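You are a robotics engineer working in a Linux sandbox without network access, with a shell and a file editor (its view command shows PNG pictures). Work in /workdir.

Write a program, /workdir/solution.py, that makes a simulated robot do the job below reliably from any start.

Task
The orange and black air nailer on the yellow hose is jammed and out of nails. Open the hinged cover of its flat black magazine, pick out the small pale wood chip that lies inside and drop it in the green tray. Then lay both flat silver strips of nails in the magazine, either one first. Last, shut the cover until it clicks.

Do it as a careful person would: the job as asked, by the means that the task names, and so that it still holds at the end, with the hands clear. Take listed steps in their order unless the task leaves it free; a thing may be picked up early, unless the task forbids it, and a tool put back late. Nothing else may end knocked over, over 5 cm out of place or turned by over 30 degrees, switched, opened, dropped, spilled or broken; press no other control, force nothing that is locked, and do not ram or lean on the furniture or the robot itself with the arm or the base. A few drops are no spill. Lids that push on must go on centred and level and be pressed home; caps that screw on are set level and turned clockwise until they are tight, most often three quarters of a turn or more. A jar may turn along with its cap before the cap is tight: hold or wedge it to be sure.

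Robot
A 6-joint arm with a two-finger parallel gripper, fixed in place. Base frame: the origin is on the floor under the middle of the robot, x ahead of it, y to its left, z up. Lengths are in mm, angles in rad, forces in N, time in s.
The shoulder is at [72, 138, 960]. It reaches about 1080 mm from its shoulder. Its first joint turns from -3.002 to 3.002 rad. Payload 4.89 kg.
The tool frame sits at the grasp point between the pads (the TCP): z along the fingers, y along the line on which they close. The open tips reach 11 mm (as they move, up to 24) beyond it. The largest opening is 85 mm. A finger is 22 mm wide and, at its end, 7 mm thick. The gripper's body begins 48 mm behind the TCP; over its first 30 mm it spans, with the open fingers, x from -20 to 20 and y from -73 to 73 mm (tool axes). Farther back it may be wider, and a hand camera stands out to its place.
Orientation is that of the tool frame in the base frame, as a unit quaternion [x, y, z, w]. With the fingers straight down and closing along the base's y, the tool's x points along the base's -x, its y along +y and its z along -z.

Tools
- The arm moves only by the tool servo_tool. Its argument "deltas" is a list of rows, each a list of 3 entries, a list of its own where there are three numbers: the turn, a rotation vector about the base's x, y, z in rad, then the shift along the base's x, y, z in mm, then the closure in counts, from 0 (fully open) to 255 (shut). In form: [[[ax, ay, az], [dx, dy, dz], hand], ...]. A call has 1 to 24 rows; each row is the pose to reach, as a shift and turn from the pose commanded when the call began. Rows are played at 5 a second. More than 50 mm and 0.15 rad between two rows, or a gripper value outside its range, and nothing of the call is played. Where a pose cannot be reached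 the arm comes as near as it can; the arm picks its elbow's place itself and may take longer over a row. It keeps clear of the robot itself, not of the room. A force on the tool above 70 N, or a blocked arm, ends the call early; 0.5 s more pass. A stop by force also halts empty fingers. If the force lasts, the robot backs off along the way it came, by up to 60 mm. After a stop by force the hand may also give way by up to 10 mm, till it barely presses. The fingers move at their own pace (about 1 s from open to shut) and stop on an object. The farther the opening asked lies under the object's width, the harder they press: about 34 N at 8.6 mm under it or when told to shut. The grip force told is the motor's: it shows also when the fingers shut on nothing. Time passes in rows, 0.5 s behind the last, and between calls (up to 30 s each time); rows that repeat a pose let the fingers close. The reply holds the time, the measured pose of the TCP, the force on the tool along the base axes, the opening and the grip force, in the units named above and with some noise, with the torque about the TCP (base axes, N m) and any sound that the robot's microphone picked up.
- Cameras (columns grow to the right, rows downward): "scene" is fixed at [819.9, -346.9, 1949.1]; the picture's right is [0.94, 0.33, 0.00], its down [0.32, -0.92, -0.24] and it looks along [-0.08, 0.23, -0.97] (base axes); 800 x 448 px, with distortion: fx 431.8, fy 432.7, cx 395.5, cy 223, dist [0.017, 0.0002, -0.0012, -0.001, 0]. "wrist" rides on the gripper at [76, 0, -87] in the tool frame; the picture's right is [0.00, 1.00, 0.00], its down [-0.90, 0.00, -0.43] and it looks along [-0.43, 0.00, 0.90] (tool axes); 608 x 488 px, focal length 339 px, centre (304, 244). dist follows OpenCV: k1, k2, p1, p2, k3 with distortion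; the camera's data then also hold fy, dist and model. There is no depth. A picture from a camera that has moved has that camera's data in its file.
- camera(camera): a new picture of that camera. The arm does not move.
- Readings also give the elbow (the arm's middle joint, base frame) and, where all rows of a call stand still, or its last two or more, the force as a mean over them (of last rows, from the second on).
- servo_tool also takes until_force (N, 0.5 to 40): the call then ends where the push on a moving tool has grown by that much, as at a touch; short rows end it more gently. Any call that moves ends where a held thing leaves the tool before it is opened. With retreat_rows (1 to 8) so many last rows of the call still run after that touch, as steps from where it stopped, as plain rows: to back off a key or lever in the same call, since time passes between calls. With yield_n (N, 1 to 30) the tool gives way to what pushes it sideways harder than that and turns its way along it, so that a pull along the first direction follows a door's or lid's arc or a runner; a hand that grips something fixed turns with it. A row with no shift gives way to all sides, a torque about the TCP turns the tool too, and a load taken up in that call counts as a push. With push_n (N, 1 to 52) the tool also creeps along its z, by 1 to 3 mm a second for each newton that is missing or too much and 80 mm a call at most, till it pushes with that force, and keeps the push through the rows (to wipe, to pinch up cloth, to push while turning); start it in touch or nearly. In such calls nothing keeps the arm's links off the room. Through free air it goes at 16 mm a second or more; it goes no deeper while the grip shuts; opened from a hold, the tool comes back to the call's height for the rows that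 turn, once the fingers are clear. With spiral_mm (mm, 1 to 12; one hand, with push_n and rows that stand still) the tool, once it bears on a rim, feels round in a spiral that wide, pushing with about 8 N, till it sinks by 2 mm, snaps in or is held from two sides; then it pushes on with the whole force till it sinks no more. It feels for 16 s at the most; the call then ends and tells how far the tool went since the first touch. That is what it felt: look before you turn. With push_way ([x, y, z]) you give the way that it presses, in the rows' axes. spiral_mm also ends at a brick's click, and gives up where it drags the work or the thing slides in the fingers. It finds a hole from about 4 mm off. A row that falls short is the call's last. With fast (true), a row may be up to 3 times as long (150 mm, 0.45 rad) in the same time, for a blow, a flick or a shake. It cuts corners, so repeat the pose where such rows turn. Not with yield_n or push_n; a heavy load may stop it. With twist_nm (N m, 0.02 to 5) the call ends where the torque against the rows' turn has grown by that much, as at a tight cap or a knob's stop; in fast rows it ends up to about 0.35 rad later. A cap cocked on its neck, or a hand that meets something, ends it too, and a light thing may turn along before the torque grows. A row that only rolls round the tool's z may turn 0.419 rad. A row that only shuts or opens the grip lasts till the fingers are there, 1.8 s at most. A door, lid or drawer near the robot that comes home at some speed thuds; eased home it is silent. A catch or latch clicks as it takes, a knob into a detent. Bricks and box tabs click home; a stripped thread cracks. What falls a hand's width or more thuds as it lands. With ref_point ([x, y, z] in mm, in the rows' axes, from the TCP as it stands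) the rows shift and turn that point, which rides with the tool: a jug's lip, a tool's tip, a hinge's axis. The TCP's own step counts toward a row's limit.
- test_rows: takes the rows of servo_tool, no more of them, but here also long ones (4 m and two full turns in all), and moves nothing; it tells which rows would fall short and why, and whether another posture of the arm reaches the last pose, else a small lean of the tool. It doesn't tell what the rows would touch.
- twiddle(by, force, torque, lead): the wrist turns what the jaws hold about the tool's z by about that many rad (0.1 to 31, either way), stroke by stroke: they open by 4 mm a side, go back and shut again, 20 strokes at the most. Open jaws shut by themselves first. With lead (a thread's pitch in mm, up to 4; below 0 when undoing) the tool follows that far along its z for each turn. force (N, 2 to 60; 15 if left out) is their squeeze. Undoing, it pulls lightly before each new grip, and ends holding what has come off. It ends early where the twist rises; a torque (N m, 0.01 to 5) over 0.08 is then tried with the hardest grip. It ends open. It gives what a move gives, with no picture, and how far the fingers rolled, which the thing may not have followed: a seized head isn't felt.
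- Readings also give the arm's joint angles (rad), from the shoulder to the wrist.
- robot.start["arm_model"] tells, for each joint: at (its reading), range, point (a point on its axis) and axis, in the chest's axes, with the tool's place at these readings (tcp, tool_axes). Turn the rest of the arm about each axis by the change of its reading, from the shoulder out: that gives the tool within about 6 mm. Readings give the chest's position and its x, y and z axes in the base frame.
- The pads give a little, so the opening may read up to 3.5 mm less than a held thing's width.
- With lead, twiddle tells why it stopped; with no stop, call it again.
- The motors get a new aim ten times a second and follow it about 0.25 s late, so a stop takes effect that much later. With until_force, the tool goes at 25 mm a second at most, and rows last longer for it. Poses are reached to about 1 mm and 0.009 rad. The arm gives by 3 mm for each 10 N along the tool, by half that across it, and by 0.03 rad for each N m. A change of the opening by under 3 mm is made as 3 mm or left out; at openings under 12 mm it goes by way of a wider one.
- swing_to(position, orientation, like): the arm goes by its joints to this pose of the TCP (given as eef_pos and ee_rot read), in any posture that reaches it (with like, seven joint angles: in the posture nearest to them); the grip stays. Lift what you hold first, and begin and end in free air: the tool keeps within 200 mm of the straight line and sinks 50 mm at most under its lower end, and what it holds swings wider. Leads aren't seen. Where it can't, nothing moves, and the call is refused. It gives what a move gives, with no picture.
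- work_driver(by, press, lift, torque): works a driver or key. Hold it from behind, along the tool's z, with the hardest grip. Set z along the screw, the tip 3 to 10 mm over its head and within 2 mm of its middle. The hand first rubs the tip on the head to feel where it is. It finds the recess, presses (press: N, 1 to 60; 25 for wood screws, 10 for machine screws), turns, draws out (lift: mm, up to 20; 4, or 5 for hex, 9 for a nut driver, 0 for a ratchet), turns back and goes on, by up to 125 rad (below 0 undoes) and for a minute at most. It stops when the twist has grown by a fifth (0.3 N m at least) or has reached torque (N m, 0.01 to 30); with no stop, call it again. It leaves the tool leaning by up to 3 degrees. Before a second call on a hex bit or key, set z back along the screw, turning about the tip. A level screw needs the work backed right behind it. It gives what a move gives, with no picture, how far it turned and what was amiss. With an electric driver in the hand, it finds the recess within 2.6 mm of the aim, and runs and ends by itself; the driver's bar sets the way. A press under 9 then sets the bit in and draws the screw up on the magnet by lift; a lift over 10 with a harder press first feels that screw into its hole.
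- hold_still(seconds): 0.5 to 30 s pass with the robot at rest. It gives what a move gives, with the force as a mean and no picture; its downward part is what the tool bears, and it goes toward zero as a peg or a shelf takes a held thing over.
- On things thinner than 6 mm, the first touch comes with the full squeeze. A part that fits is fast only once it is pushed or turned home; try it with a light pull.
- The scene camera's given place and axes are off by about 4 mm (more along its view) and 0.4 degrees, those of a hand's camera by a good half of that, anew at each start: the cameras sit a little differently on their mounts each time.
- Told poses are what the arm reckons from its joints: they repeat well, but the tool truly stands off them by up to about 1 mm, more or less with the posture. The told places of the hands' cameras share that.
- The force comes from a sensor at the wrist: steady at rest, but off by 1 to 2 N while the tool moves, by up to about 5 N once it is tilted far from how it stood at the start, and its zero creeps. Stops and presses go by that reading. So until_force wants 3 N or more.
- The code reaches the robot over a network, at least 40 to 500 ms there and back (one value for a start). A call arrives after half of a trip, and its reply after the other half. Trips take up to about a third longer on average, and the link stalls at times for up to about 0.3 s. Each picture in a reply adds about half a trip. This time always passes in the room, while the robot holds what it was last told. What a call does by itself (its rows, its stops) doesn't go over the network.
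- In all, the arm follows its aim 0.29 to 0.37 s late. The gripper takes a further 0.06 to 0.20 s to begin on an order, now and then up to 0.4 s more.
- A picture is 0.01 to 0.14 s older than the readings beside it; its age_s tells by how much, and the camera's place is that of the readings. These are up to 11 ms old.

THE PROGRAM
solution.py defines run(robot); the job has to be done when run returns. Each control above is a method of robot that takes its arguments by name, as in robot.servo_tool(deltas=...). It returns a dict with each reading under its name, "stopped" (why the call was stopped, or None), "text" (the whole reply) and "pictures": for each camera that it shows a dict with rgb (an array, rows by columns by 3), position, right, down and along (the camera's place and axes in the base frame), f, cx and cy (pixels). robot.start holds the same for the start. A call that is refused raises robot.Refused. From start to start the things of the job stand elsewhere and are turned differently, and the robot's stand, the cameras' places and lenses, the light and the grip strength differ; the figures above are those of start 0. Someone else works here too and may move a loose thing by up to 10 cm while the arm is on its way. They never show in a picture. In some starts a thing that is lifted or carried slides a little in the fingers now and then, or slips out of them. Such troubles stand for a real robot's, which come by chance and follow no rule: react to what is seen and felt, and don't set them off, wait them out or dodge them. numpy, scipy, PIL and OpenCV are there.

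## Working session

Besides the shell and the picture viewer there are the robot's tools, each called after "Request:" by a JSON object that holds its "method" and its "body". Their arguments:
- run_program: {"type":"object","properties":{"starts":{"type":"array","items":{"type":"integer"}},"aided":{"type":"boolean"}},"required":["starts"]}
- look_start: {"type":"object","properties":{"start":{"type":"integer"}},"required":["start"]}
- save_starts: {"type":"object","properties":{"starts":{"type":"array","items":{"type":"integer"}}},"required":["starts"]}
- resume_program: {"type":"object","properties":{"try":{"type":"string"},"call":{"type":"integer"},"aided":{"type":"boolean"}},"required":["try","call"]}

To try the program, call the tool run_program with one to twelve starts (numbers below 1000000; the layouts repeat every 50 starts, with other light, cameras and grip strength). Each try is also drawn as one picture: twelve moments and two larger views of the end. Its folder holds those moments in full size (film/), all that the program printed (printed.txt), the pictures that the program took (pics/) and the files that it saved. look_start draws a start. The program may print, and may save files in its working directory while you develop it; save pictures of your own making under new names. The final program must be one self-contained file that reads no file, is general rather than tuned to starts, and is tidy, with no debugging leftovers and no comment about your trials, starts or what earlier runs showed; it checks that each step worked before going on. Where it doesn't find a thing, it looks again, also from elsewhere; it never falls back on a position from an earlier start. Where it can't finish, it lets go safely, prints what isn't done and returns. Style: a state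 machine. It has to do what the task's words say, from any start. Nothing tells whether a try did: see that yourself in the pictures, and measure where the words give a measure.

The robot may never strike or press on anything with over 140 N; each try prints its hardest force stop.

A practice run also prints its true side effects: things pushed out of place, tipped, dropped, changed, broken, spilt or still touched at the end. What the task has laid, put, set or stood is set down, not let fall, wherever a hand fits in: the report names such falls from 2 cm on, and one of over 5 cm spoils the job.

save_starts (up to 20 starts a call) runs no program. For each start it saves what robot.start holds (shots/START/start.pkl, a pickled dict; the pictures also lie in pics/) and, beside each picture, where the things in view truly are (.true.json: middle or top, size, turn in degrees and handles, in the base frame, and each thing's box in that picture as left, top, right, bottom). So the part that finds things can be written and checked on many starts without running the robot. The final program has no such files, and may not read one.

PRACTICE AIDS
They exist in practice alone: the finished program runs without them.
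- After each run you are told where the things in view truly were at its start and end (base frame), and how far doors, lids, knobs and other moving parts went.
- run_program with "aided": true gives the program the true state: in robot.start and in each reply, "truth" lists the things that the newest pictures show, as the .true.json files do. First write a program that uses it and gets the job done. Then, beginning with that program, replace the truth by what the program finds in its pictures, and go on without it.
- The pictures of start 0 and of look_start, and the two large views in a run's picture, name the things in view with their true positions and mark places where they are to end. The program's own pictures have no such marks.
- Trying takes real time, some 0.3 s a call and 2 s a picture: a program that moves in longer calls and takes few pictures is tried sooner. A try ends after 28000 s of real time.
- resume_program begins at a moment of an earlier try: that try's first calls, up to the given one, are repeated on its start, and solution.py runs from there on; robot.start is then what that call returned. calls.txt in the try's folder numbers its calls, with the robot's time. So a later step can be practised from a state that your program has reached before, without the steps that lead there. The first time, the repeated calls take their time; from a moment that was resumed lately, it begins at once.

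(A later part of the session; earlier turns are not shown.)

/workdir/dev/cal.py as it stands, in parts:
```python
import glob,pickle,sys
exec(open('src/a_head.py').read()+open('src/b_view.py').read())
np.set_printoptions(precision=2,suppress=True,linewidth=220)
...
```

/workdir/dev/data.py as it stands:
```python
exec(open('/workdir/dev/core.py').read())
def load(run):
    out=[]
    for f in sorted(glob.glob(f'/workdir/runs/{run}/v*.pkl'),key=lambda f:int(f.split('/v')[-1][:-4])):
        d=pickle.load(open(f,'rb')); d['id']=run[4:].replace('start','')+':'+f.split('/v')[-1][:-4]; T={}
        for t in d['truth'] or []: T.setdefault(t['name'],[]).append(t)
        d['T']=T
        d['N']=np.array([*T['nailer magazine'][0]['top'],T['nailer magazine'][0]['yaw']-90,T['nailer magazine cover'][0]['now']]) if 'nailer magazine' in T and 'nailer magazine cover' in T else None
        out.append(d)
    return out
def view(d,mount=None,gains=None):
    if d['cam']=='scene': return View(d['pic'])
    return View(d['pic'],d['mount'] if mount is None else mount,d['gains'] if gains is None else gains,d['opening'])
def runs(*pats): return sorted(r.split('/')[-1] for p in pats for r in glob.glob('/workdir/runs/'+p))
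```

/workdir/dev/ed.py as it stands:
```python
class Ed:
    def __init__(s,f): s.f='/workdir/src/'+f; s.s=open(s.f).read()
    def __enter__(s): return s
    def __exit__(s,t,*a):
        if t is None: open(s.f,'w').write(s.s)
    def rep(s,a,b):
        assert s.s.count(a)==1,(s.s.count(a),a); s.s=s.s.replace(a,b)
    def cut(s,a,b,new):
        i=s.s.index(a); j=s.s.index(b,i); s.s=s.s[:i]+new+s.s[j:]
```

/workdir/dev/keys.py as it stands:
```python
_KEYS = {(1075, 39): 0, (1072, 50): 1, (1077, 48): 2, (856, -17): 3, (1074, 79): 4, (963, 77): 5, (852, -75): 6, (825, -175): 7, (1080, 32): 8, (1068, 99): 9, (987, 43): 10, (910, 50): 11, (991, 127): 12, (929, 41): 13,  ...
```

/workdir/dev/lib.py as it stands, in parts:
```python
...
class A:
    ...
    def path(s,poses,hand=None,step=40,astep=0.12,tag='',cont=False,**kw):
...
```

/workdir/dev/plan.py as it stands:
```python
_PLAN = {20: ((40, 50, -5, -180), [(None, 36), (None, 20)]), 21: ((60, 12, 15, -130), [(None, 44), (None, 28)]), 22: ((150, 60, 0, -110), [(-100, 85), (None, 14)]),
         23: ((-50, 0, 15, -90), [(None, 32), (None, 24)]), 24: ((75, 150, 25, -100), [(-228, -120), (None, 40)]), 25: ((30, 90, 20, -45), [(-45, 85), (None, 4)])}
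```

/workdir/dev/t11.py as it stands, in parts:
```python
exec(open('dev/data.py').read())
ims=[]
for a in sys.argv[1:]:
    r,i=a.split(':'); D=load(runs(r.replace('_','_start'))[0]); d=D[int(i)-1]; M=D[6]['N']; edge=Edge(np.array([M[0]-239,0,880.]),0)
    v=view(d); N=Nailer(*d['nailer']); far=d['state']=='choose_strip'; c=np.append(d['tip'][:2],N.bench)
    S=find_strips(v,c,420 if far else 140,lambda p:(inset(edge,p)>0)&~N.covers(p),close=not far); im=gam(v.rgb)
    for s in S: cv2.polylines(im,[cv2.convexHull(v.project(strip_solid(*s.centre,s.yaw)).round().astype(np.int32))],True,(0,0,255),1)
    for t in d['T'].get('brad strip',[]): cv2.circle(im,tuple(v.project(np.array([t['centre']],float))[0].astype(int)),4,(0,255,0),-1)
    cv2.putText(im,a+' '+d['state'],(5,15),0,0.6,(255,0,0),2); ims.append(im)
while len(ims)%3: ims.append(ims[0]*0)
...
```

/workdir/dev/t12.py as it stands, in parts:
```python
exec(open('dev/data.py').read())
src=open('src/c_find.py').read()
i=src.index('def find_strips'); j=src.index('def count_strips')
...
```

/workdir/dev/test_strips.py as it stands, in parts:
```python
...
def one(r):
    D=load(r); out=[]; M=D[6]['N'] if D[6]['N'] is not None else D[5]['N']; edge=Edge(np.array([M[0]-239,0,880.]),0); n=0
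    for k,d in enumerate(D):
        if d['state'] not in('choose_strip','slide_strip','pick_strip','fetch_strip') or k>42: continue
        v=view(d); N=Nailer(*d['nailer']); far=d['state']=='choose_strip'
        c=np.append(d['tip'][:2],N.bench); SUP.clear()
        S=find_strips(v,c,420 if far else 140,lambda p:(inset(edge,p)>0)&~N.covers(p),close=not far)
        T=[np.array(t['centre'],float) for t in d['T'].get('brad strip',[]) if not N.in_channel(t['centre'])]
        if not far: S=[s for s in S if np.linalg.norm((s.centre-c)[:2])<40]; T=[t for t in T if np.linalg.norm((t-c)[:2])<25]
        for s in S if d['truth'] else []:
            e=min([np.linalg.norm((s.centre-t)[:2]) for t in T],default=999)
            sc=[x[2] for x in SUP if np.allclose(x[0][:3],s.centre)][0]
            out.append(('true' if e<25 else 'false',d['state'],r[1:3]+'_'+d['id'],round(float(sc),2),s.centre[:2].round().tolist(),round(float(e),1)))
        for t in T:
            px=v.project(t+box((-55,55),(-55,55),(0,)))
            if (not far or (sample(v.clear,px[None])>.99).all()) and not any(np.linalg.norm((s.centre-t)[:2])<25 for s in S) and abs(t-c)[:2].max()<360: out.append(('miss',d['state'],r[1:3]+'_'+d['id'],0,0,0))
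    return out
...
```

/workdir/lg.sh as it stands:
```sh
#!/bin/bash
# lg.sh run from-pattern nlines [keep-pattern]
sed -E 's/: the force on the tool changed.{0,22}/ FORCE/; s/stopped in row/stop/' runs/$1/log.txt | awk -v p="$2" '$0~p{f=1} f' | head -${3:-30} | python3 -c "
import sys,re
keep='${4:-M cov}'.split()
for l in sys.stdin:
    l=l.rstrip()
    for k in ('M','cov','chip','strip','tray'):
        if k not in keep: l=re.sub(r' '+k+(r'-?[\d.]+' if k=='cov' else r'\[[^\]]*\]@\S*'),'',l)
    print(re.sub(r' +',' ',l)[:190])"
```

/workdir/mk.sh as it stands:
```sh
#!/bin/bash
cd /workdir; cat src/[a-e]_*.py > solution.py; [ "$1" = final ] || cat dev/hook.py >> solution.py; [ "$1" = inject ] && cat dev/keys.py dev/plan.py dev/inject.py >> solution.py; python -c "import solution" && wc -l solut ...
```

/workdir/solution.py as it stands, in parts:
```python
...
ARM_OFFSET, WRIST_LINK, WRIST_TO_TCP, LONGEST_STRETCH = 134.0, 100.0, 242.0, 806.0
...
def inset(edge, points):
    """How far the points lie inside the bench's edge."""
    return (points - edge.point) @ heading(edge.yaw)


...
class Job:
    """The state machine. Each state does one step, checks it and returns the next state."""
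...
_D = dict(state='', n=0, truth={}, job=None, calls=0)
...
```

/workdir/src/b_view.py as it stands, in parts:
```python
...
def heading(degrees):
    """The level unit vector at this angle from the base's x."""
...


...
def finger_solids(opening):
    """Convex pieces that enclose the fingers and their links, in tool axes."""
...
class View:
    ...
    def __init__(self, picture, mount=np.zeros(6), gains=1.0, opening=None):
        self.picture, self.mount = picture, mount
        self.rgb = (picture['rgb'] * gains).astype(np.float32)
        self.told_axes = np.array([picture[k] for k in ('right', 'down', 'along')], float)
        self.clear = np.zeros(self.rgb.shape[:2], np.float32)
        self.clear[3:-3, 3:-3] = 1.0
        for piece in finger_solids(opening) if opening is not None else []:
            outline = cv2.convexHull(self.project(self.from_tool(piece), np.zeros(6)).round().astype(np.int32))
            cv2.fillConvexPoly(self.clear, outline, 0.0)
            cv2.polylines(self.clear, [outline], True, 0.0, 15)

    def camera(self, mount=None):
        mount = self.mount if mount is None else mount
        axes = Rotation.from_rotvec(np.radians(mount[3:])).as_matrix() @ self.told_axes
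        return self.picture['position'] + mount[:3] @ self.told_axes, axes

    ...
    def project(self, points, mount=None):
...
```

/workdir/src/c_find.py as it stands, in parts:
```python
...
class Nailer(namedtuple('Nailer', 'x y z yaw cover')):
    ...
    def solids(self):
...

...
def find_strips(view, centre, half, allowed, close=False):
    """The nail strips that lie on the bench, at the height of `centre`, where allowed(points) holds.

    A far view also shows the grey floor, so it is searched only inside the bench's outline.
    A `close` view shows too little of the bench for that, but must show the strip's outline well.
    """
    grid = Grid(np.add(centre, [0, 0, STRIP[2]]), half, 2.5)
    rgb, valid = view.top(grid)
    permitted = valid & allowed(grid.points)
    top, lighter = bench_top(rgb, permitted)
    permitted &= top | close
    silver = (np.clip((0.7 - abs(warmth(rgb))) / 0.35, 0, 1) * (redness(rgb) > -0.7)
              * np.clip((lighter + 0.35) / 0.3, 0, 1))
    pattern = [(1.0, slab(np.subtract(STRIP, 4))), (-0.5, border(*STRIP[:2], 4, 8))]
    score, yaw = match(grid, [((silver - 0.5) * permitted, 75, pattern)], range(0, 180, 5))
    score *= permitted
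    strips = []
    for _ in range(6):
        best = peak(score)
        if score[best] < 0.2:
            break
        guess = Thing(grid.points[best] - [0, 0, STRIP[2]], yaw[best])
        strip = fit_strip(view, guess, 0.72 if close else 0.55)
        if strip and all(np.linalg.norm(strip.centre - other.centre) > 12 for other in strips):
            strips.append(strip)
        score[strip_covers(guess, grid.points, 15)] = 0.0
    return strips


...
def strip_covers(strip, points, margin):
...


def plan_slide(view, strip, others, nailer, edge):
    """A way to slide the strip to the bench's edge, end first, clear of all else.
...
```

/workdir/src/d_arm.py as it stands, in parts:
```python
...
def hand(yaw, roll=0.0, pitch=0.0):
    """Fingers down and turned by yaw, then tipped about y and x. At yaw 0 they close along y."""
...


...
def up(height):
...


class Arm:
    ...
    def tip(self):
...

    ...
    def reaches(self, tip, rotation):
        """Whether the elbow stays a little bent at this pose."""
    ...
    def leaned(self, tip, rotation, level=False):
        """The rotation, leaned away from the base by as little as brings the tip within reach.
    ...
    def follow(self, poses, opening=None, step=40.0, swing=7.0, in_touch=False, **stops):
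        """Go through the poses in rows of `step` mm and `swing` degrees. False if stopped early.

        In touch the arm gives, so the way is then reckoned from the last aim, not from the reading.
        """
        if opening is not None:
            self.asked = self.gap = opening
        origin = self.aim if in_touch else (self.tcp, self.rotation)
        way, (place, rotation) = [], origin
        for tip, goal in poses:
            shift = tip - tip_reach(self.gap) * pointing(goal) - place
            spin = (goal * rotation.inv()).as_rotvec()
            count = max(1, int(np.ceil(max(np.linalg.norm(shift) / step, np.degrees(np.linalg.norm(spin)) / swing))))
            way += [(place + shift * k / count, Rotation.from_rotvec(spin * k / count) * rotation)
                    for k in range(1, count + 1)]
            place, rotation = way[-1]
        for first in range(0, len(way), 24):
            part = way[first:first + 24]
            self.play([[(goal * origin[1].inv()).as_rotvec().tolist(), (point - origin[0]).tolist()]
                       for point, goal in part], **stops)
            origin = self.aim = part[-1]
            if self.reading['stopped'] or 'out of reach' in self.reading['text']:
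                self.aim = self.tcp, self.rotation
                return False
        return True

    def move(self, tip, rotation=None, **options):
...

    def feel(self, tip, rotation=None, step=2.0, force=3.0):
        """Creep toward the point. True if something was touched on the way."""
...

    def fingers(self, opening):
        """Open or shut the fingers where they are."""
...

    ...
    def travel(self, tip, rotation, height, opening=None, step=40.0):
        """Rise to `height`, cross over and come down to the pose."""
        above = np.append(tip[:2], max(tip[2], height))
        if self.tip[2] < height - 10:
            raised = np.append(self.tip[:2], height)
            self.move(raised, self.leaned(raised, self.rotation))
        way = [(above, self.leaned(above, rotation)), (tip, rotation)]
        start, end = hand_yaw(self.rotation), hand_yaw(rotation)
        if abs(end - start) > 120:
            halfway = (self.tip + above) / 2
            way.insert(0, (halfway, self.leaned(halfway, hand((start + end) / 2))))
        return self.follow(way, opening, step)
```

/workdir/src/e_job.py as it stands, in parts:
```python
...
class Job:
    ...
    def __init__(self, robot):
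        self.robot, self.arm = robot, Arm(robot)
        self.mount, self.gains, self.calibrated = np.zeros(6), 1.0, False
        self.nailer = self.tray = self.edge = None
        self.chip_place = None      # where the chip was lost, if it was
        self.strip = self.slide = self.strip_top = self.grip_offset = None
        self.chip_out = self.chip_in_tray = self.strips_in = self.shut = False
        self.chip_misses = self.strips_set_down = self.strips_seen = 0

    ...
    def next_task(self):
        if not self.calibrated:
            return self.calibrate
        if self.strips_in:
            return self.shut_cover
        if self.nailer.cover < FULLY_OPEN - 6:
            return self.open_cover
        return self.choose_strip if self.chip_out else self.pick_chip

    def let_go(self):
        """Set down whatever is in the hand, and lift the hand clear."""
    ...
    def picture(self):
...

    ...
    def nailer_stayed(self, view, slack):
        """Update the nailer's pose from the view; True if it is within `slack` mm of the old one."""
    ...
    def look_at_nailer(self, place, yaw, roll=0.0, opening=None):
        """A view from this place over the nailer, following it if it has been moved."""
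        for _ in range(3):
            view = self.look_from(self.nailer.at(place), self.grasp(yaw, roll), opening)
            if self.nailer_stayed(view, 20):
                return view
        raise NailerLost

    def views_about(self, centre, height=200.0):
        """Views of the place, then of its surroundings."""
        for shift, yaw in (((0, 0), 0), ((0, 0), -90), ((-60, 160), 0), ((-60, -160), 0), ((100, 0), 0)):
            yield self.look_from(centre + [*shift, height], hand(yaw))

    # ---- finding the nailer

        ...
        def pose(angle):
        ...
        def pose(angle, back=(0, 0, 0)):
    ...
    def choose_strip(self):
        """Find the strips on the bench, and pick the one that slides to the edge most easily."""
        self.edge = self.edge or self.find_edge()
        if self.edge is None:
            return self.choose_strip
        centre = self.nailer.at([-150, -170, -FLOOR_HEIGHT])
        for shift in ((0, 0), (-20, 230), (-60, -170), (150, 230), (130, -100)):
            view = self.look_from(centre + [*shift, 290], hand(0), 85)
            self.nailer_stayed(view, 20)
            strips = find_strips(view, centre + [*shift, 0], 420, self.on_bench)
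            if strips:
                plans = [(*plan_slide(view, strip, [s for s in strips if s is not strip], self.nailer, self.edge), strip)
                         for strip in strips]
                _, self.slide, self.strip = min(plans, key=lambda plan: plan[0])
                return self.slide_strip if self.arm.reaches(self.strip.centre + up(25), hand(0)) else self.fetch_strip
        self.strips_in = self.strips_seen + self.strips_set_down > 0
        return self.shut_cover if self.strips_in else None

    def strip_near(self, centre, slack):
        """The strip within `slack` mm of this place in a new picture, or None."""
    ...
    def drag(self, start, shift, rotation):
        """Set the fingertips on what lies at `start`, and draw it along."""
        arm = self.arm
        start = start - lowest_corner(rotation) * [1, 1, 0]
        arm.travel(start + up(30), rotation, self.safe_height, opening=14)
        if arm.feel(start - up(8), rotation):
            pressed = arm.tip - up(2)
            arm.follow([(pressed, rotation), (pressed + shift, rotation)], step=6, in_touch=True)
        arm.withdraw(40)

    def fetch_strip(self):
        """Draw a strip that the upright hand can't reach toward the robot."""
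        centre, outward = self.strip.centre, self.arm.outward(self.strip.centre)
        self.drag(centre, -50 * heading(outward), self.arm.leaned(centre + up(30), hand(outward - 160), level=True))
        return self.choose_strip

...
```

```bash
cd /workdir && python dev/judge.py "020*"; grep -n -B6 -A6 "stopped.*70\|above" runs/020_start125/log.txt | sed -E 's/ (M|cov|chip|tray)[-0-9.]*(\[[^]]*\]@[^ ]*)?//g' | cut -c1-200 | head -30; echo; awk '/STATE choose_strip/{n++} n>=3' runs/020_start120/log.txt | sed -E 's/ (cov|chip|tray)[-0-9.]*(\[[^]]*\]@[^ ]*)?//g; s/: the force on the tool changed.{0,22}/ FORCE/' | grep -v "PIC\|track" | head -36 | cut -c1-170
```

```text
120 LKOcdcdcccd?spyv?spyv?spyv?G?Z | cal [ 1.4 -0.1  0.3  0.1] | F K7 O7 c6 s8 G7 | touch [10.7] | strips [(4, -9, 2, 175), (-10, 11, 1, 0)] chip [38, -15, -12] d:slip#62 | Done.
121 LKOcdcd?spyv?spyv?spyv?Z | cal [-0.2  0.  -0.6  0.2] | F s9 | touch [18.9, 10.4] | strips [(5, -9, 2, 175), (-6, 12, 1, 0)] chip [8, 15, -12] s:slip#77 | Not done: only 1 of 2 strips are seen in the magazine
123 LKOcdcd?spyv?spyvv?Z | cal [ 0.9 -1.5 -0.8  0.5] | F O6 s7 | touch [] | strips [(-8, 12, 1, 0), (4, 12, 3, 0)] chip [-8, -5, -12] | Done.
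124 LKOcdcd?spyv?spyv?spyv?spyvZ | cal [ 1.  -1.  -0.4  0.2] | F s8 | touch [9.7, 9.8] | strips [(7, -8, 3, 180), (-7, -8, 1, 0)] chip [1, 1, 36] s:slip#84 s:slip#109 s:slip#166 | Done.
125 LKOcdcd?spyv?sp?spyv?sp?spyv?Z | cal [ 0.   0.4 -1.6 -0. ] | F s9 | touch [11.6] | strips [(4, -8, 3, 0), (-9, 1, 1, 0)] chip [-7, 16, -12] s:slip#119 | Done.

STATE choose_strip
  #176 t366 [-150.6 -170.7  269.5] yaw-0 F [0.3 0.  0.2] w 85.3 g 0.0 
      find_strips [[ 861.8 -126.7  880.3]@-15.3]
      plan_slide (53, 49, array([ 647.7, -111.7,  880.3]))
STATE slide_strip
  #178 t372 [-12.5  75.6  45. ] yaw-105 F [-0.3 -0.4 -0.1] w 76.3 g 0.0 
      find_strips [[ 860.7 -128.2  880.3]@-14.9]
  #180 t374 [-14.3  72.9 -11.7] yaw-105 F [0.2 0.  0.4] w 76.3 g 0.1 
  #181 t376 [-13.6  72.9 -17.7] yaw-105 F [ 0.3 -0.8  1.3] w 76.3 g 0.2 stopped in row 6 FORCE202, 900]@-2 strip[860, -128, 881]@-105/180 strip[862, -190, 901]@-91/0
  #182 t382 [-98.  101.8 -18.1] yaw-90 F [1.8 0.  5.7] w 76.8 g 1.8 M[872, -202, 900]@-2 strip[777, -97, 881]@-91/180 strip[862, -190, 901]@-91/0
  #183 t388 [-217.1   85.5  -18.2] yaw-90 F [ 2.4 -0.2  6.6] w 76.8 g 2.8 M[872, -202, 900]@-2 strip[658, -110, 881]@-91/180 strip[862, -190, 901]@-91/0
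  #184 t390 [-230.5   84.8  -18.2] yaw-90 F [2.6 0.3 7.3] w 76.8 g 2.6 M[872, -202, 900]@-2 strip[644, -111, 881]@-91/180 strip[862, -190, 901]@-91/0
  #185 t391 [-231.4   85.    -1. ] yaw-90 F [-0.4 -0.2 -0.3] w 76.3 g 0.1 M[872, -202, 900]@-2 strip[643, -111, 881]@-91/180 strip[862, -190, 901]@-91/0
STATE pick_strip
  #186 t393 [-231.6   84.7   45. ] yaw-90 F [-0.6 -0.2 -0.4] w 76.3 g 0.1 
  #187 t396 [-227.5   84.7   45. ] yaw0 F [-0.4 -0.3  0.1] w 42.3 g 0.0 
      find_strips [[ 644.9 -111.2  880.3]@-0.5]
  #189 t399 [-263.4   84.9   -5.4] yaw-0 F [-0.3 -0.4  0.6] w 42.3 g 0.1 
  #190 t401 [-264.2   84.5  -24.7] yaw-1 F [ 0.  -0.4  0.5] w 42.3 g 0.0 
  #191 t404 [-264.3   84.6  -26. ] yaw-1 F [-0.2 -0.4  0.9] w 31.9 g 27.9 
  #192 t405 [-256.5   85.   -10.6] yaw-1 F [-0.6 -0.6 -0.5] w 31.9 g 28.2 strip[651, -111, 896]@-91/180 strip[862, -190, 901]@-91/0
STATE lay_strip
  #193 t409 [-27.6  44.8  31.6] yaw-1 F [0.7 0.1 2. ] w 31.9 g 28.2 strip[862, -190, 901]@-91/0 strip[879, -154, 938]@-91/156
  #195 t412 [-28.5  -5.7  30.7] yaw-1 F [0.5 0.1 2. ] w 31.9 g 27.6 strip[862, -190, 901]@-91/0 strip[877, -205, 937]@-91/156
  #196 t415 [-28.6  -4.9  10.7] yaw-1 F [ 0.7 -0.5  3.5] w 31.9 g 27.2 stopped in row 10 FORCE, -190, 901]@-91/0 strip[877, -204, 917]@-91/156
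  #197 t417 [-28.7  -5.8  11.9] yaw-1 F [ 0.4 -3.   3.9] w 35.1 g 0.0 strip[862, -190, 901]@-91/0 strip[876, -211, 902]@-91/175
  #198 t419 [-28.2  -1.9  26.2] yaw-1 F [ 0.8 -0.1  2.3] w 35.7 g 0.1 
  #199 t421 [-28.3  18.9  71.7] yaw-1 F [ 0.7 -0.7  1.9] w 35.7 g 0.0 
STATE check_strips
  #200 t422 [-27.9  18.6 110.1] yaw-1 F [ 0.7 -0.7  2. ] w 35.7 g 0.0 
  #201 t426 [ -0.   -0.2 109.9] yaw-91 F [-0.4 -0.5  0.2] w 39.7 g 0.1 
  #203 t431 [-19.9  10.4 110.2] yaw-2 F [ 0.1 -0.8  0.2] w 39.7 g 0.2 
      count_strips 2
STATE choose_strip
  #205 t435 [-150.7 -170.   270. ] yaw-0 F [-0.1 -0.2  0. ] w 85.3 g 0.1 
      find_strips []
```

```bash
cd /workdir && awk '/STATE choose_strip/{n++} n>=4' runs/020_start120/log.txt | sed -E 's/ (cov|chip|tray|strip)[-0-9.]*(\[[^]]*\]@[^ ]*)?//g; s/: the force on the tool changed.{0,22}/ FORCE/' | head -26 | cut -c1-150; echo; grep -n "stopped" runs/020_start125/log.txt | grep -v "the force on the tool changed" | cut -c1-200; grep -n -i "force" runs/020_start125/calls.txt | grep -v changed | head -5 | cut -c1-300
```

```text
STATE choose_strip
  #205 t435 [-150.7 -170.   270. ] yaw-0 F [-0.1 -0.2  0. ] w 85.3 g 0.1 
  PIC 54 wrist
      track_nailer N[ 872.7 -201.5  900.3   -1.2   96.4]
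      find_strips []
  #207 t438 [-174.2   59.5  269.8] yaw0 F [ 0.  -0.6  0. ] w 85.3 g 0.1 
  PIC 55 wrist M[872, -201, 900]@-1
      track_nailer N[ 873.2 -201.3  900.3   -1.4   95.7]
      find_strips [[ 994.8 -261.2  880.3]@-2.9]
      plan_slide (1103, 179, array([ 647.7, -451.2,  880.3]))
STATE fetch_strip
  #209 t446 [106.  -46.6 123.3] yaw-160 F [-0.2 -1.8  0.9] w 14.5 g 0.2 
  #210 t448 [129.3 -56.1  10.6] yaw-176 F [ 1.7 -1.4  3.1] w 14.5 g 0.1 M[872, -201, 900]@-1
  #211 t449 [128.8 -55.9  10.1] yaw-176 F [ 1.3 -1.7  1.2] w 14.5 g 0.1 stopped in row 3 FORCE201, 900]@-1
  #212 t452 [ 81.4 -43.   10.1] yaw-176 F [ 5.6 -1.6  4.7] w 14.5 g 0.0 M[821, -197, 900]@4
  #213 t454 [ 67.3 -44.9  45.7] yaw-176 F [ 0.1 -1.6  0.1] w 14.5 g 0.0 M[819, -197, 900]@4
STATE choose_strip
  #214 t456 [ 66.4 -45.2 109.7] yaw-176 F [-0.1 -1.5  0.5] w 14.5 g 0.1 
  #215 t461 [-133.  -160.5  258.7] yaw-13 F [ 0.3 -0.4  0.2] w 85.3 g 0.1 
  #216 t463 [-149.5 -169.8  270.2] yaw0 F [ 0.1 -0.6  0.3] w 85.3 g 0.1 
  PIC 56 wrist
      track_nailer N[ 820.1 -197.1  900.3    4.2   95.3]
      find_strips []
  #218 t466 [-116.4   68.1  269.6] yaw0 F [ 0.4 -0.8 -0.3] w 85.3 g 0.0 
  PIC 57 wrist M[819, -197, 900]@4
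      track_nailer N[ 820.5 -197.1  900.3    4.2   94.7]

183:  #119 t214 [-228.7 -270.7   -0.6] yaw90 F [ 0.4  0.3 -0.1] w 76.4 g 0.0 stopped in row 2: the held thing left the tool; the commande 
300:  #192 t351 [-35.2 -58.4  78.3] yaw0 F [ 1.1  0.7 -0.8] w 8.8 g 0.0 stopped in row 4: the force on the tool passed its limit at  
```

```bash
cd /workdir && sed -n 292,312p runs/020_start125/log.txt | sed -E 's/ (chip|tray|strip)[-0-9.]*(\[[^]]*\]@[^ ]*)?//g; s/: the force on the tool changed.{0,22}/ FORCE/' | cut -c1-170; grep -n "^19[0-3]\| 19[0-3]" runs/020_start125/calls.txt | cut -c1-300; python dev/t11.py 020_120:55 018_71:21 020_120:57
```

```text
  #188 t346 [ -20.7 -271.3  269.8] yaw1 F [ 1.   1.4 -0.9] w 85.3 g 0.0 
  PIC 50 wrist M[820, -147, 900]@0 cov95.0
      track_nailer N[ 819.7 -149.8  898.4    0.3   92.5]
      find_strips []
STATE shut_cover
  #190 t349 [-20.3  10.5 115. ] yaw0 F [0.5 0.7 0.5] w 85.3 g 0.0 
  PIC 51 wrist M[820, -147, 900]@0 cov95.0
      track_nailer N[ 819.7 -146.6  898.4    0.2   95.9]
  #192 t351 [-35.2 -58.4  78.3] yaw0 F [ 1.1  0.7 -0.8] w 8.8 g 0.0 stopped in row 4: the force on the tool passed its limit at  
  #193 t355 [-34.4  20.4  25.2] yaw0 F [0.9 0.8 0.1] w 0.0 g 18.8 M[820, -147, 900]@0 cov3.5
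  #194 t358 [-34.7  20.4  21.7] yaw0 F [-0.1  0.8  0.9] w 0.0 g 12.6 heard: click stopped in row 10 FORCE47, 900]@0 cov-0.0
  #195 t359 [-34.5  19.4  24.3] yaw0 F [ 0.6  0.9 -0.8] w 0.0 g 18.7 
  #196 t360 [-34.9  19.5 109.9] yaw0 F [ 0.8  0.9 -1. ] w 0.0 g 18.7 
  #197 t364 [-19.5 -20.5 130.2] yaw-90 F [0.4 1.  0. ] w 0.0 g 18.7 
  PIC 52 wrist M[820, -147, 900]@0 cov-0.0
      track_nailer N[ 819.6 -146.9  898.4    0.3    1.2]
106:106 191.2 s servo_tool
107:107 192.6 s servo_tool
108:108 193.7 s servo_tool
190:190 349.0 s servo_tool
191:191 349.2 s camera
192:192 351.3 s servo_tool
193:193 355.0 s servo_tool
```

View /workdir/v/a.png

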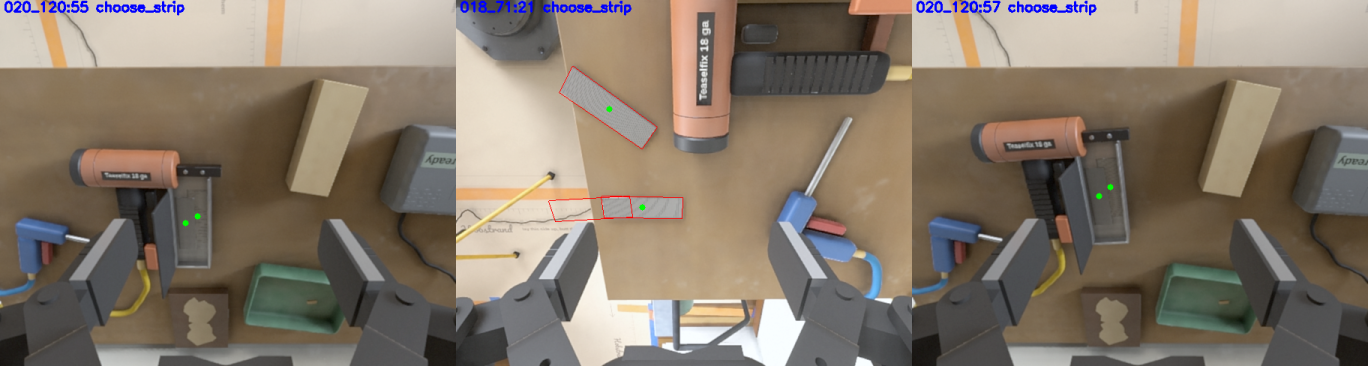

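```bash
cd /workdir && cat > /tmp/e4.py <<'EOF'
import sys; sys.path.insert(0,'dev')
from ed import Ed
with Ed('b_view.py') as e:
    e.cut("        for piece in finger_solids(opening) if", "    def camera(", '''        if opening is not None:
            self.mask(map(self.from_tool, finger_solids(opening)), np.zeros(6))

    def mask(self, solids, mount=None):
        """From now on, disregard what these convex solids cover in the picture."""
        for solid in solids:
            outline = cv2.convexHull(self.project(solid, mount).round().astype(np.int32))
            cv2.fillConvexPoly(self.clear, outline, 0.0)
            cv2.polylines(self.clear, [outline], True, 0.0, 15)

''')
with Ed('c_find.py') as e:
    e.rep("""        if strip and all(np.linalg.norm(strip.centre - other.centre) > 12 for other in strips):
            strips.append(strip)
""", """        if strip:
            spine = strip.centre + np.outer((-40, 0, 40), heading(strip.yaw))
            strips += [] if any(strip_covers(other, spine, 0).any() for other in strips) else [strip]
""")
with Ed('d_arm.py') as e:
    e.rep("""            self.move(raised, self.leaned(raised, self.rotation))
        way = [""", """            self.move(raised, self.leaned(raised, self.rotation))
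        if opening is not None and opening < self.opening - 20:
            self.fingers(opening)
        way = [""")
    e.rep('"""Rise to `height`, cross over and come down to the pose."""', '"""Rise to `height`, set the opening, cross over and come down to the pose."""')
with Ed('e_job.py') as e:
    e.rep("        self.chip_out = self.chip_in_tray = self.strips_in", "        self.tried = []             # where strips were seen and gone for\n        self.chip_out = self.chip_in_tray = self.strips_in")
    e.cut("            self.nailer_stayed(view, 20)\n            strips =", "        self.strips_in = self.strips_seen +", """            self.nailer_stayed(view, 20)
            view.mask(self.nailer.solids())
            strips = find_strips(view, centre + [*shift, 0], 420, self.on_bench)
            plans = [(*plan_slide(view, strip, [s for s in strips if s is not strip], self.nailer, self.edge), strip)
                     for strip in strips if sum(np.linalg.norm(strip.centre - place) < 8 for place in self.tried) < 3]
            if plans:
                _, self.slide, self.strip = min(plans, key=lambda plan: plan[0])
                self.tried.append(self.strip.centre)
                return self.slide_strip if self.arm.reaches(self.strip.centre + up(25), hand(0)) else self.fetch_strip
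""")
    e.rep("        if arm.feel(start - up(8), rotation):\n", "        if arm.feel(start - up(8), rotation) and arm.tip[2] < start[2] + 10:\n")
    e.cut("        centre, outward = self.strip.centre, self.arm", "        return self.choose_strip\n\n    def slide_strip", """        arm, hover = self.arm, self.strip.centre + up(75)
        outward = arm.outward(hover)
        rotation = arm.leaned(hover, hand(outward - 160), level=True)
        arm.travel(hover, rotation, self.safe_height, opening=76)
        strip = self.strip_near(self.strip.centre, 25)
        if strip:
            self.drag(strip.centre, -50 * heading(outward), rotation)
""")
EOF
python /tmp/e4.py; sed -i "s/        c=np.append(d\['tip'\]\[:2\],N.bench); SUP.clear()/        c=np.append(d['tip'][:2],N.bench); SUP.clear()\n        if far: v.mask(N.solids())/; s/ or k>42//" dev/test_strips.py; time python dev/test_strips.py "016*" "017*" "018*" "020*"
```

```text
choose_strip 236 low [('20_121:33', 0.6), ('17_65:16', 0.62), ('20_121:27', 0.64), ('17_59:16', 0.65), ('17_65:18', 0.67), ('20_124:22', 0.68), ('18_70:23', 0.69), ('20_120:35', 0.7), ('16_52:28', 0.72), ('16_58:17', 0.72)]
 err [('18_74:30', 3.2), ('18_74:36', 2.9), ('20_120:35', 2.9), ('16_50:18', 2.8), ('17_66:21', 2.8), ('18_74:21', 2.8), ('17_62:16', 2.7), ('18_74:42', 2.7)]
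 false 4 [('18_70:71', 0.59, [1245.0, -428.0]), ('18_70:84', 0.57, [1244.0, -434.0]), ('18_70:45', 0.56, [1245.0, -429.0]), ('20_125:21', 0.56, [679.0, -631.0])]
slide_strip 85 low [('16_52:30', 0.84), ('16_57:22', 0.87), ('17_67:25', 0.9), ('18_71:36', 0.9), ('18_74:26', 0.9), ('20_120:37', 0.9), ('17_63:19', 0.92), ('17_67:19', 0.92), ('18_75:24', 0.92), ('16_67:19', 0.93)]
 err [('20_124:25', 2.1), ('18_74:26', 1.9), ('18_74:43', 1.9), ('17_60:22', 1.8), ('20_123:28', 1.8), ('20_124:30', 1.8), ('17_61:24', 1.7), ('17_60:19', 1.5)]
 false 0 []
pick_strip 84 low [('16_54:26', 0.88), ('16_54:29', 0.89), ('18_74:27', 0.89), ('18_74:32', 0.89), ('20_124:26', 0.89), ('16_55:33', 0.9), ('16_67:20', 0.9), ('17_67:20', 0.9), ('20_123:23', 0.9), ('17_68:20', 0.91)]
 err [('20_123:29', 2.3), ('17_61:25', 2.1), ('20_124:31', 2.1), ('18_70:25', 2.0), ('20_120:50', 1.9), ('20_124:26', 1.9), ('16_52:31', 1.8), ('16_52:37', 1.8)]
 false 0 []
miss []
real	1m9.259s
user	2m10.997s
sys	0m1.944s
```

```bash
cd /workdir && cat > dev/fetch.py <<'EOF'
_choose, _fetch = Job.choose_strip, Job.fetch_strip
def choose_strip(self):
    r = _choose(self)
    if r == self.slide_strip and not _D.get('fetched') and inset(self.edge, self.strip.centre) > 110:
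        _D['fetched'] = True; return self.fetch_strip
    return r
def fetch_strip(self):
    global LONGEST_STRETCH
    keep = LONGEST_STRETCH
    while self.arm.reaches(self.strip.centre + up(75), hand(0)): LONGEST_STRETCH -= 5
    LONGEST_STRETCH -= 60
    r = _fetch(self); LONGEST_STRETCH = keep; return r
Job.choose_strip, Job.fetch_strip = choose_strip, fetch_strip
EOF
./mk.sh && cat dev/fetch.py >> solution.py && python -c "import solution"
```

```text
1343 solution.py
```

Request:
{"method": "run_program", "body": {"starts": [76,77,78,114], "aided": true}}

```text
start 76: the program ran to its end; ended at 261 s after 141 calls; force stops 0; side effects: none; picture: runs/021_start76/film.png
truly, at the start (base frame, mm): nailer magazine cover middle [781.0, -94.0, 918.0], turned to -0.0 degrees (shut 0.0, open 95.0); sorting tray middle [976.0, 116.0, 897.0], turned 98.0 degrees; brad strip middle [601.0, -285.0, 881.0], turned 3.0 degrees; nailer magazine top [770.0, -98.0, 900.0], turned 90.0 degrees; brad strip middle [712.0, -357.0, 881.0], turned -158.0 degrees; brad nailer trigger middle [720.0, -158.0, 910.0], slid to -0.0 (shut 0.0, open 6.0); brad nailer middle [753.0, -154.0, 909.0], turned 90.0 degrees
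truly, at the end (base frame, mm): nailer magazine cover middle [781.0, -93.0, 918.0], turned to -0.0 degrees (shut 0.0, open 95.0); wood chip middle [983.0, 106.0, 885.0], turned -139.0 degrees; sorting tray middle [976.0, 116.0, 897.0], turned 98.0 degrees; nailer magazine top [770.0, -97.0, 900.0], turned 90.0 degrees; brad nailer trigger middle [720.0, -157.0, 910.0], slid to -0.0 (shut 0.0, open 6.0); brad nailer middle [753.0, -153.0, 909.0], turned 90.0 degrees; nailing block middle [630.0, 100.0, 899.0], turned -10.0 degrees; blow gun trigger middle [840.0, -375.0, 892.0], slid to -0.0 (shut 0.0, open 8.0); blow gun middle [861.0, -335.0, 892.0], turned 75.0 degrees; walnut panel middle [1030.0, -100.0, 889.0], turned 0.0 degrees
truly, parts that move: nailer magazine cover turns from 0 (shut) to 95 (open) degrees: -0 at the start, -0 to 95 on the way, -0 at the end; brad nailer trigger slides from 0 (shut) to 6 (open) mm: -0 at the start, -0 to -0 on the way, -0 at the end; blow gun trigger slides from 0 (shut) to 8 (open) mm: -0 at the start, -0 to -0 on the way, -0 at the end
Done.

start 77: the program ran to its end; ended at 233 s after 122 calls; force stops 0; side effects: none; picture: runs/021_start77/film.png
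truly, at the start (base frame, mm): nailer magazine cover middle [881.0, -144.0, 918.0], turned to -0.0 degrees (shut 0.0, open 95.0); sorting tray middle [989.0, 79.0, 897.0], turned 12.0 degrees; brad strip middle [667.0, -300.0, 881.0], turned 4.0 degrees; nailer magazine top [870.0, -148.0, 900.0], turned 90.0 degrees; brad strip middle [700.0, -405.0, 881.0], turned -90.0 degrees; brad nailer trigger middle [820.0, -208.0, 910.0], slid to -0.0 (shut 0.0, open 6.0); brad nailer middle [853.0, -204.0, 909.0], turned 90.0 degrees; nailing block middle [730.0, 50.0, 899.0], turned -10.0 degrees
truly, at the end (base frame, mm): nailer magazine cover middle [881.0, -141.0, 918.0], turned to -0.0 degrees (shut 0.0, open 95.0); wood chip middle [990.0, 77.0, 885.0], turned -144.0 degrees; sorting tray middle [989.0, 79.0, 897.0], turned 12.0 degrees; nailer magazine top [870.0, -145.0, 900.0], turned 90.0 degrees; brad nailer trigger middle [820.0, -206.0, 910.0], slid to -0.0 (shut 0.0, open 6.0); brad nailer middle [853.0, -201.0, 909.0], turned 90.0 degrees; nailing block middle [730.0, 50.0, 899.0], turned -10.0 degrees; blow gun trigger middle [941.0, -425.0, 892.0], slid to -0.0 (shut 0.0, open 8.0); walnut panel middle [1130.0, -150.0, 889.0], turned 0.0 degrees; blow gun middle [961.0, -385.0, 892.0], turned 75.0 degrees
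truly, parts that move: nailer magazine cover turns from 0 (shut) to 95 (open) degrees: -0 at the start, -0 to 95 on the way, -0 at the end; brad nailer trigger slides from 0 (shut) to 6 (open) mm: -0 at the start, -0 to -0 on the way, -0 at the end; blow gun trigger slides from 0 (shut) to 8 (open) mm: -0 at the start, -0 to -0 on the way, -0 at the end
Done.

start 78: the program ran to its end; ended at 258 s after 147 calls; force stops 0; side effects: none; picture: runs/021_start78/film.png
truly, at the start (base frame, mm): nailer magazine cover middle [831.0, -144.0, 918.0], turned to -0.0 degrees (shut 0.0, open 95.0); sorting tray middle [1038.0, 68.0, 897.0], turned 98.0 degrees; brad strip middle [694.0, -417.0, 881.0], turned 137.0 degrees; nailer magazine top [820.0, -148.0, 900.0], turned 90.0 degrees; brad strip middle [632.0, -181.0, 881.0], turned -147.0 degrees; nailing block middle [680.0, 50.0, 899.0], turned -10.0 degrees; spare charger middle [730.0, 270.0, 905.0], turned -94.0 degrees; brad nailer trigger middle [770.0, -208.0, 910.0], slid to -0.0 (shut 0.0, open 6.0); brad nailer middle [803.0, -204.0, 909.0], turned 90.0 degrees
truly, at the end (base frame, mm): nailer magazine cover middle [831.0, -143.0, 918.0], turned to -0.0 degrees (shut 0.0, open 95.0); wood chip middle [1038.0, 66.0, 885.0], turned -129.0 degrees; sorting tray middle [1038.0, 68.0, 897.0], turned 98.0 degrees; nailer magazine top [820.0, -146.0, 900.0], turned 90.0 degrees; brad nailer trigger middle [770.0, -207.0, 910.0], slid to -0.0 (shut 0.0, open 6.0); brad nailer middle [803.0, -203.0, 909.0], turned 90.0 degrees; blow gun trigger middle [890.0, -425.0, 892.0], slid to -0.0 (shut 0.0, open 8.0); blow gun middle [911.0, -385.0, 892.0], turned 75.0 degrees; walnut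 panel middle [1080.0, -150.0, 889.0], turned 0.0 degrees
truly, parts that move: nailer magazine cover turns from 0 (shut) to 95 (open) degrees: -0 at the start, -0 to 95 on the way, -0 at the end; brad nailer trigger slides from 0 (shut) to 6 (open) mm: -0 at the start, -0 to -0 on the way, -0 at the end; blow gun trigger slides from 0 (shut) to 8 (open) mm: -0 at the start, -0 to -0 on the way, -0 at the end
Done.

start 114: the program ran to its end; ended at 317 s after 177 calls; force stops 0; side effects: none; picture: runs/021_start114/film.png
truly, at the start (base frame, mm): nailer magazine cover middle [831.0, -194.0, 918.0], turned to -0.0 degrees (shut 0.0, open 95.0); sorting tray middle [985.0, 36.0, 897.0], turned -172.0 degrees; brad strip middle [600.0, -186.0, 881.0], turned -12.0 degrees; nailer magazine top [820.0, -198.0, 900.0], turned 90.0 degrees; brad strip middle [771.0, -458.0, 881.0], turned -168.0 degrees; nailing block middle [680.0, 0.0, 899.0], turned -10.0 degrees; brad nailer trigger middle [770.0, -258.0, 910.0], slid to -0.0 (shut 0.0, open 6.0); brad nailer middle [803.0, -254.0, 909.0], turned 90.0 degrees
truly, at the end (base frame, mm): nailer magazine cover middle [831.0, -192.0, 918.0], turned to -0.0 degrees (shut 0.0, open 95.0); wood chip middle [989.0, 36.0, 885.0], turned -146.0 degrees; sorting tray middle [985.0, 36.0, 897.0], turned -172.0 degrees; nailer magazine top [820.0, -196.0, 900.0], turned 90.0 degrees; brad nailer trigger middle [770.0, -257.0, 910.0], slid to -0.0 (shut 0.0, open 6.0); brad nailer middle [803.0, -252.0, 909.0], turned 90.0 degrees; nailing block middle [680.0, 0.0, 899.0], turned -10.0 degrees; blow gun trigger middle [890.0, -475.0, 892.0], slid to -0.0 (shut 0.0, open 8.0); blow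 gun middle [911.0, -435.0, 892.0], turned 75.0 degrees; walnut panel middle [1080.0, -200.0, 889.0], turned 0.0 degrees
truly, parts that move: nailer magazine cover turns from 0 (shut) to 95 (open) degrees: -0 at the start, -0 to 95 on the way, -0 at the end; brad nailer trigger slides from 0 (shut) to 6 (open) mm: -0 at the start, -0 to -0 on the way, -0 at the end; blow gun trigger slides from 0 (shut) to 8 (open) mm: -0 at the start, -0 to -0 on the way, -0 at the end
Done.
```

```bash
cd /workdir && python dev/judge.py "021*"; ./lg.sh 021_start76 "STATE fetch_strip" 12 "strip"; ./lg.sh 021_start114 "STATE fetch_strip" 60 "strip" | grep -v PIC | cut -c1-150
```

```text
114 LKOcd?sp?spyv?G?sp?sp?spyvZ | cal [ 0.1 -1.2 -0.6  0.1] | F s10 | touch [9.4, 9.4] | strips [(-7, -8, 1, 0), (6, -8, 3, 0)] chip [-4, 1, -12] s:slip#63 s:slip#77 s:slip#119 | Done.
76 LKOcd?spyv?G?spyvZ | cal [-0.1  0.2 -1.   0.3] | F O6 s9 | touch [9.9, 10.5] | strips [(-7, -8, 1, 0), (4, -7, 3, 0)] chip [-11, -6, -12] s:slip#109 | Done.
77 LKOcd?spyv?spyvZ | cal [ 0.4  0.4 -0.3  0.2] | F s7 | touch [10.9, 9.4] | strips [(5, -8, 3, 0), (-6, -7, 1, 0)] chip [1, -2, -12] | Done.
78 LKOcd?spyv?G?sp?spyvZ | cal [ 0.3 -2.  -1.   0.3] | F O6 s8 | touch [9.6, 9.6] | strips [(5, -9, 3, 0), (-8, -9, 1, 0)] chip [-2, 0, -12] | Done.
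STATE fetch_strip
 #90 t162 [ -70.6 -246.6 132.8] yaw-160 F [-0.6 0.5 0.4] w 76.0 g 0.1
 #91 t164 [ -57.4 -260. 55.7] yaw-189 F [-0.3 0.1 -0.3] w 76.0 g 0.0
 PIC 27 wrist strip[712, -357, 881]@-158/0
 find_strips [[ 711.6 -357. 879. ]@-68.0]
 #93 t165 [ -57.5 -259.7 109.7] yaw-188 F [-0.4 0.4 -0.5] w 76.0 g 0.0
 #94 t168 [ -54.1 -260.7 100.2] yaw-188 F [-0.5 0.5 -0.5] w 14.4 g 0.1
 #95 t169 [ -52.8 -262.3 9.3] yaw-189 F [-0.2 0.4 0.4] w 14.4 g 0.1
 #96 t173 [ -52.7 -261.8 -14.9] yaw-189 F [-0.3 0.2 0.6] w 14.4 g 0.1 stop 16 FORCE
 #97 t176 [ -96. -237.5 -14.7] yaw-189 F [ 1.1 -0.2 4.7] w 14.4 g 0.1 strip[669, -333, 881]@-158/0
 #98 t177 [-107.6 -236.2 21.6] yaw-189 F [-0.3 0.9 -0.7] w 14.4 g 0.0 strip[668, -333, 881]@-158/0
STATE choose_strip
STATE fetch_strip
 #101 t174 [ -63.6 -247.9 132.4] yaw-164 F [-0.7 0. -0.7] w 76.4 g 0.1
 #102 t176 [ -48.9 -261.3 54.7] yaw-193 F [-0.7 -0.1 -0.7] w 76.4 g 0.0
 find_strips [[ 770.3 -458.9 879.4]@-77.5]
 #104 t178 [ -48.8 -261.4 109.8] yaw-193 F [-1. -0.2 -1.2] w 76.4 g 0.1
 #105 t180 [ -45.8 -262.3 100.4] yaw-193 F [-1. 0.1 -0.6] w 14.5 g 0.1
 #106 t182 [ -44.3 -262.4 9.7] yaw-193 F [-0.6 0. -0.4] w 14.5 g 0.0
 #107 t186 [ -44.2 -262.5 -15.1] yaw-193 F [-0.7 0.4 -0.5] w 14.5 g 0.1 stop 15 FORCE
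 #108 t188 [ -84.9 -235.2 -15.2] yaw-193 F [ 0.8 -0.6 2.6] w 14.5 g 0.1 strip[730, -431, 881]@-167/0
 #109 t190 [ -95.7 -233. 21.5] yaw-193 F [-0.7 -0.1 -1. ] w 14.5 g 0.0 strip[729, -431, 881]@-167/0
STATE choose_strip
 #110 t191 [ -95.9 -233.3 109.9] yaw-193 F [-0.2 0.1 -1.1] w 14.5 g 0.0
 #111 t197 [-142.4 -178.4 247.2] yaw-27 F [ 0. -0.1 -0.2] w 85.1 g 0.0
 #112 t198 [-150.1 -169.4 270.1] yaw-0 F [-0.1 -0.1 -0.2] w 85.1 g 0.0
 track_nailer N[ 819.5 -197.5 899.4 0.4 96.3]
 find_strips [[ 730.6 -432.3 879.4]@-77.5]
 plan_slide (37, 37, array([ 596.4, -442. , 879.4]))
STATE slide_strip
 #114 t201 [ -90.5 -234.8 45.2] yaw13 F [0.7 0. 0.6] w 76.4 g 0.0
 find_strips [[ 728.7 -432.2 879.4]@-77.2]
 #116 t204 [ -92.5 -233.9 -12.3] yaw13 F [-0.1 0.2 0.6] w 76.4 g 0.1
 #117 t205 [ -92.4 -234. -18.1] yaw13 F [-0.2 -0.1 1.4] w 76.4 g 0.2 stop 6 FORCE
 #118 t211 [-147. -243.5 -18. ] yaw70 F [ 0.7 -0.2 5.8] w 77.3 g 1.8 strip[675, -442, 881]@-111/0
 #119 t213 [-148.9 -243.9 -16.7] yaw90 F [ 0.2 -0.5 -0.2] w 76.4 g 0.0 stop 5: the held thing left the tool; the commande strip[676, -442, 881]@-95/0
 #120 t214 [-148.9 -244. 3.3] yaw90 F [ 0.1 0.1 -0.2] w 76.4 g 0.1
STATE pick_strip
 #121 t215 [-149. -244. 44.9] yaw90 F [ 0.1 -0.2 0. ] w 76.4 g 0.1
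 #122 t217 [-148.9 -244. 36.9] yaw90 F [0.3 0.1 0.1] w 42.3 g 0.0
 #123 t221 [-224.9 -242.8 45. ] yaw-0 F [ 0.1 -0.3 -0.1] w 42.3 g 0.0
 find_strips [[ 675.6 -443.3 879.4]@-4.5]
STATE choose_strip
 #125 t222 [-224.6 -242.8 110.5] yaw-0 F [ 0.1 0.1 -0.3] w 42.3 g 0.1
 #126 t224 [-149.9 -169.9 269.8] yaw-0 F [-0.2 -0.3 0.2] w 85.1 g 0.0
 track_nailer N[ 819.5 -197.5 899.4 0.4 96.5]
 find_strips [[ 675.7 -443.3 879.4]@-4.5]
 plan_slide (17, 19, array([ 596.4, -443.2, 879.4]))
STATE slide_strip
 #128 t229 [-145.7 -245. 45.2] yaw86 F [0. 0.1 0.7] w 76.4 g 0.0
 find_strips [[ 675.5 -442.7 879.4]@-4.5]
 #130 t231 [-146. -243.8 -12.1] yaw86 F [ 0.1 -0.2 0.7] w 76.4 g 0.1
 #131 t232 [-145.5 -244.8 -17.9] yaw85 F [ 0.7 -0.1 0.9] w 76.4 g 0.4 stop 6 FORCE
 #132 t237 [-226.9 -244.3 -18.9] yaw90 F [2.6 0.9 5.8] w 77.3 g 2.8 strip[612, -442, 881]@-91/0
 #133 t238 [-228.9 -243.9 -1.9] yaw90 F [ 0.2 0.5 -0.4] w 75.9 g 0.1 strip[610, -442, 881]@-91/0
STATE pick_strip
 #134 t239 [-229. -243.8 45.1] yaw90 F [ 0.1 -0.1 0. ] w 75.9 g 0.0
 #135 t241 [-229. -243.9 37.2] yaw90 F [-0.1 -0.2 -0.2] w 42.1 g 0.0
 #136 t245 [-224.9 -243.9 44.9] yaw-0 F [ 0. -0.2 0.3] w 42.1 g 0.1
 find_strips [[ 609.9 -443.3 879.4]@-1.3]
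STATE choose_strip
 #138 t246 [-224.9 -243.9 110.3] yaw-0 F [ 0.2 -0.3 -0.7] w 42.1 g 0.0
 #139 t248 [-149.7 -170. 270.3] yaw0 F [0.4 0.1 0.2] w 85.1 g 0.0
 track_nailer N[ 819.4 -197.7 899.4 0.4 96.5]
```

```bash
cd /workdir && ./mk.sh final && awk 'length>120{print FILENAME": "FNR": "length": "$0}' src/*.py; python -m pyflakes solution.py 2>&1 | head; python -m pycodestyle --max-line-length=120 solution.py 2>&1 | head -20; sed -n 1,50p solution.py
```

```text
1287 solution.py
src/e_job.py: 411: 123:         centres[-1] -= np.clip(inset(self.edge, strip.centre) - EDGE_INSET, -SLIDE_LAG, SLIDE_LAG) * heading(self.edge.yaw)
python3.13: No module named pyflakes
python3.13: No module named pycodestyle
"""Clear and reload the air nailer.

The job is a state machine (class Job): find the nailer, open its magazine, take the chip to
the tray, lay both strips in, shut the cover. A strip is too thin to be pinched off the bench,
so it is slid until one end stands out over the front edge, and gripped there.
Lengths are in mm and angles in degrees, in the base frame unless said otherwise.
"""
import heapq
import itertools
from collections import Counter, namedtuple

import cv2
import numpy as np
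from scipy import ndimage
from scipy.spatial import ConvexHull
from scipy.spatial.transform import Rotation

# The wrist camera, in tool axes.
CAMERA_PLACE = np.array([76.0, 0.0, -87.0])
CAMERA_AXES = np.array([[0.0, 1.0, 0.0], [-0.9026, 0.0, -0.4305], [-0.4305, 0.0, 0.9026]])

# The nailer, in its own axes: the origin is the middle of the magazine's floor, x runs
# from the nose to the rear, y from the hinge to the tab, z up.
HINGE = np.array([0.0, -32.0, 18.0])
FLOOR_HEIGHT = 20.0
CHANNEL = (160.0, 54.0)
FULLY_OPEN = 95.0

# Length, width and height.
STRIP = (105.0, 32.0, 1.5)
CHIP = (20.0, 8.0, 3.0)
TRAY = (200.0, 140.0, 35.0)
USUAL_BENCH_HEIGHT = 880.0

EDGE_INSET = 15.0       # how far inside the bench's edge a strip's middle is left
SLIDE_LAG = 4.0         # by how much a slid strip stays behind the fingertips
GRIP_OFFSET = 34.0      # from a strip's middle to where it is gripped, at the least
GRIP_DEPTH = 7.0        # how far the fingertips reach below a gripped strip's top
LAY_ROLL = -24.0        # the lean of the hand that clears the open cover
LAY_SHIFT = -5.2        # off the channel's middle, so that the leaning fingers clear its wall
RETRY_TURNS = (0, 35, -35, 70, -70, 90)     # of the hand, when a chip on the bench was missed
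STAGGER = 12.0          # the second strip is laid this much farther back, so that both can be seen

# The arm's links.
ARM_OFFSET, WRIST_LINK, WRIST_TO_TCP, LONGEST_STRETCH = 134.0, 100.0, 242.0, 806.0
FARTHEST = 1080.0


# ---------------------------------------------------------------- geometry
```

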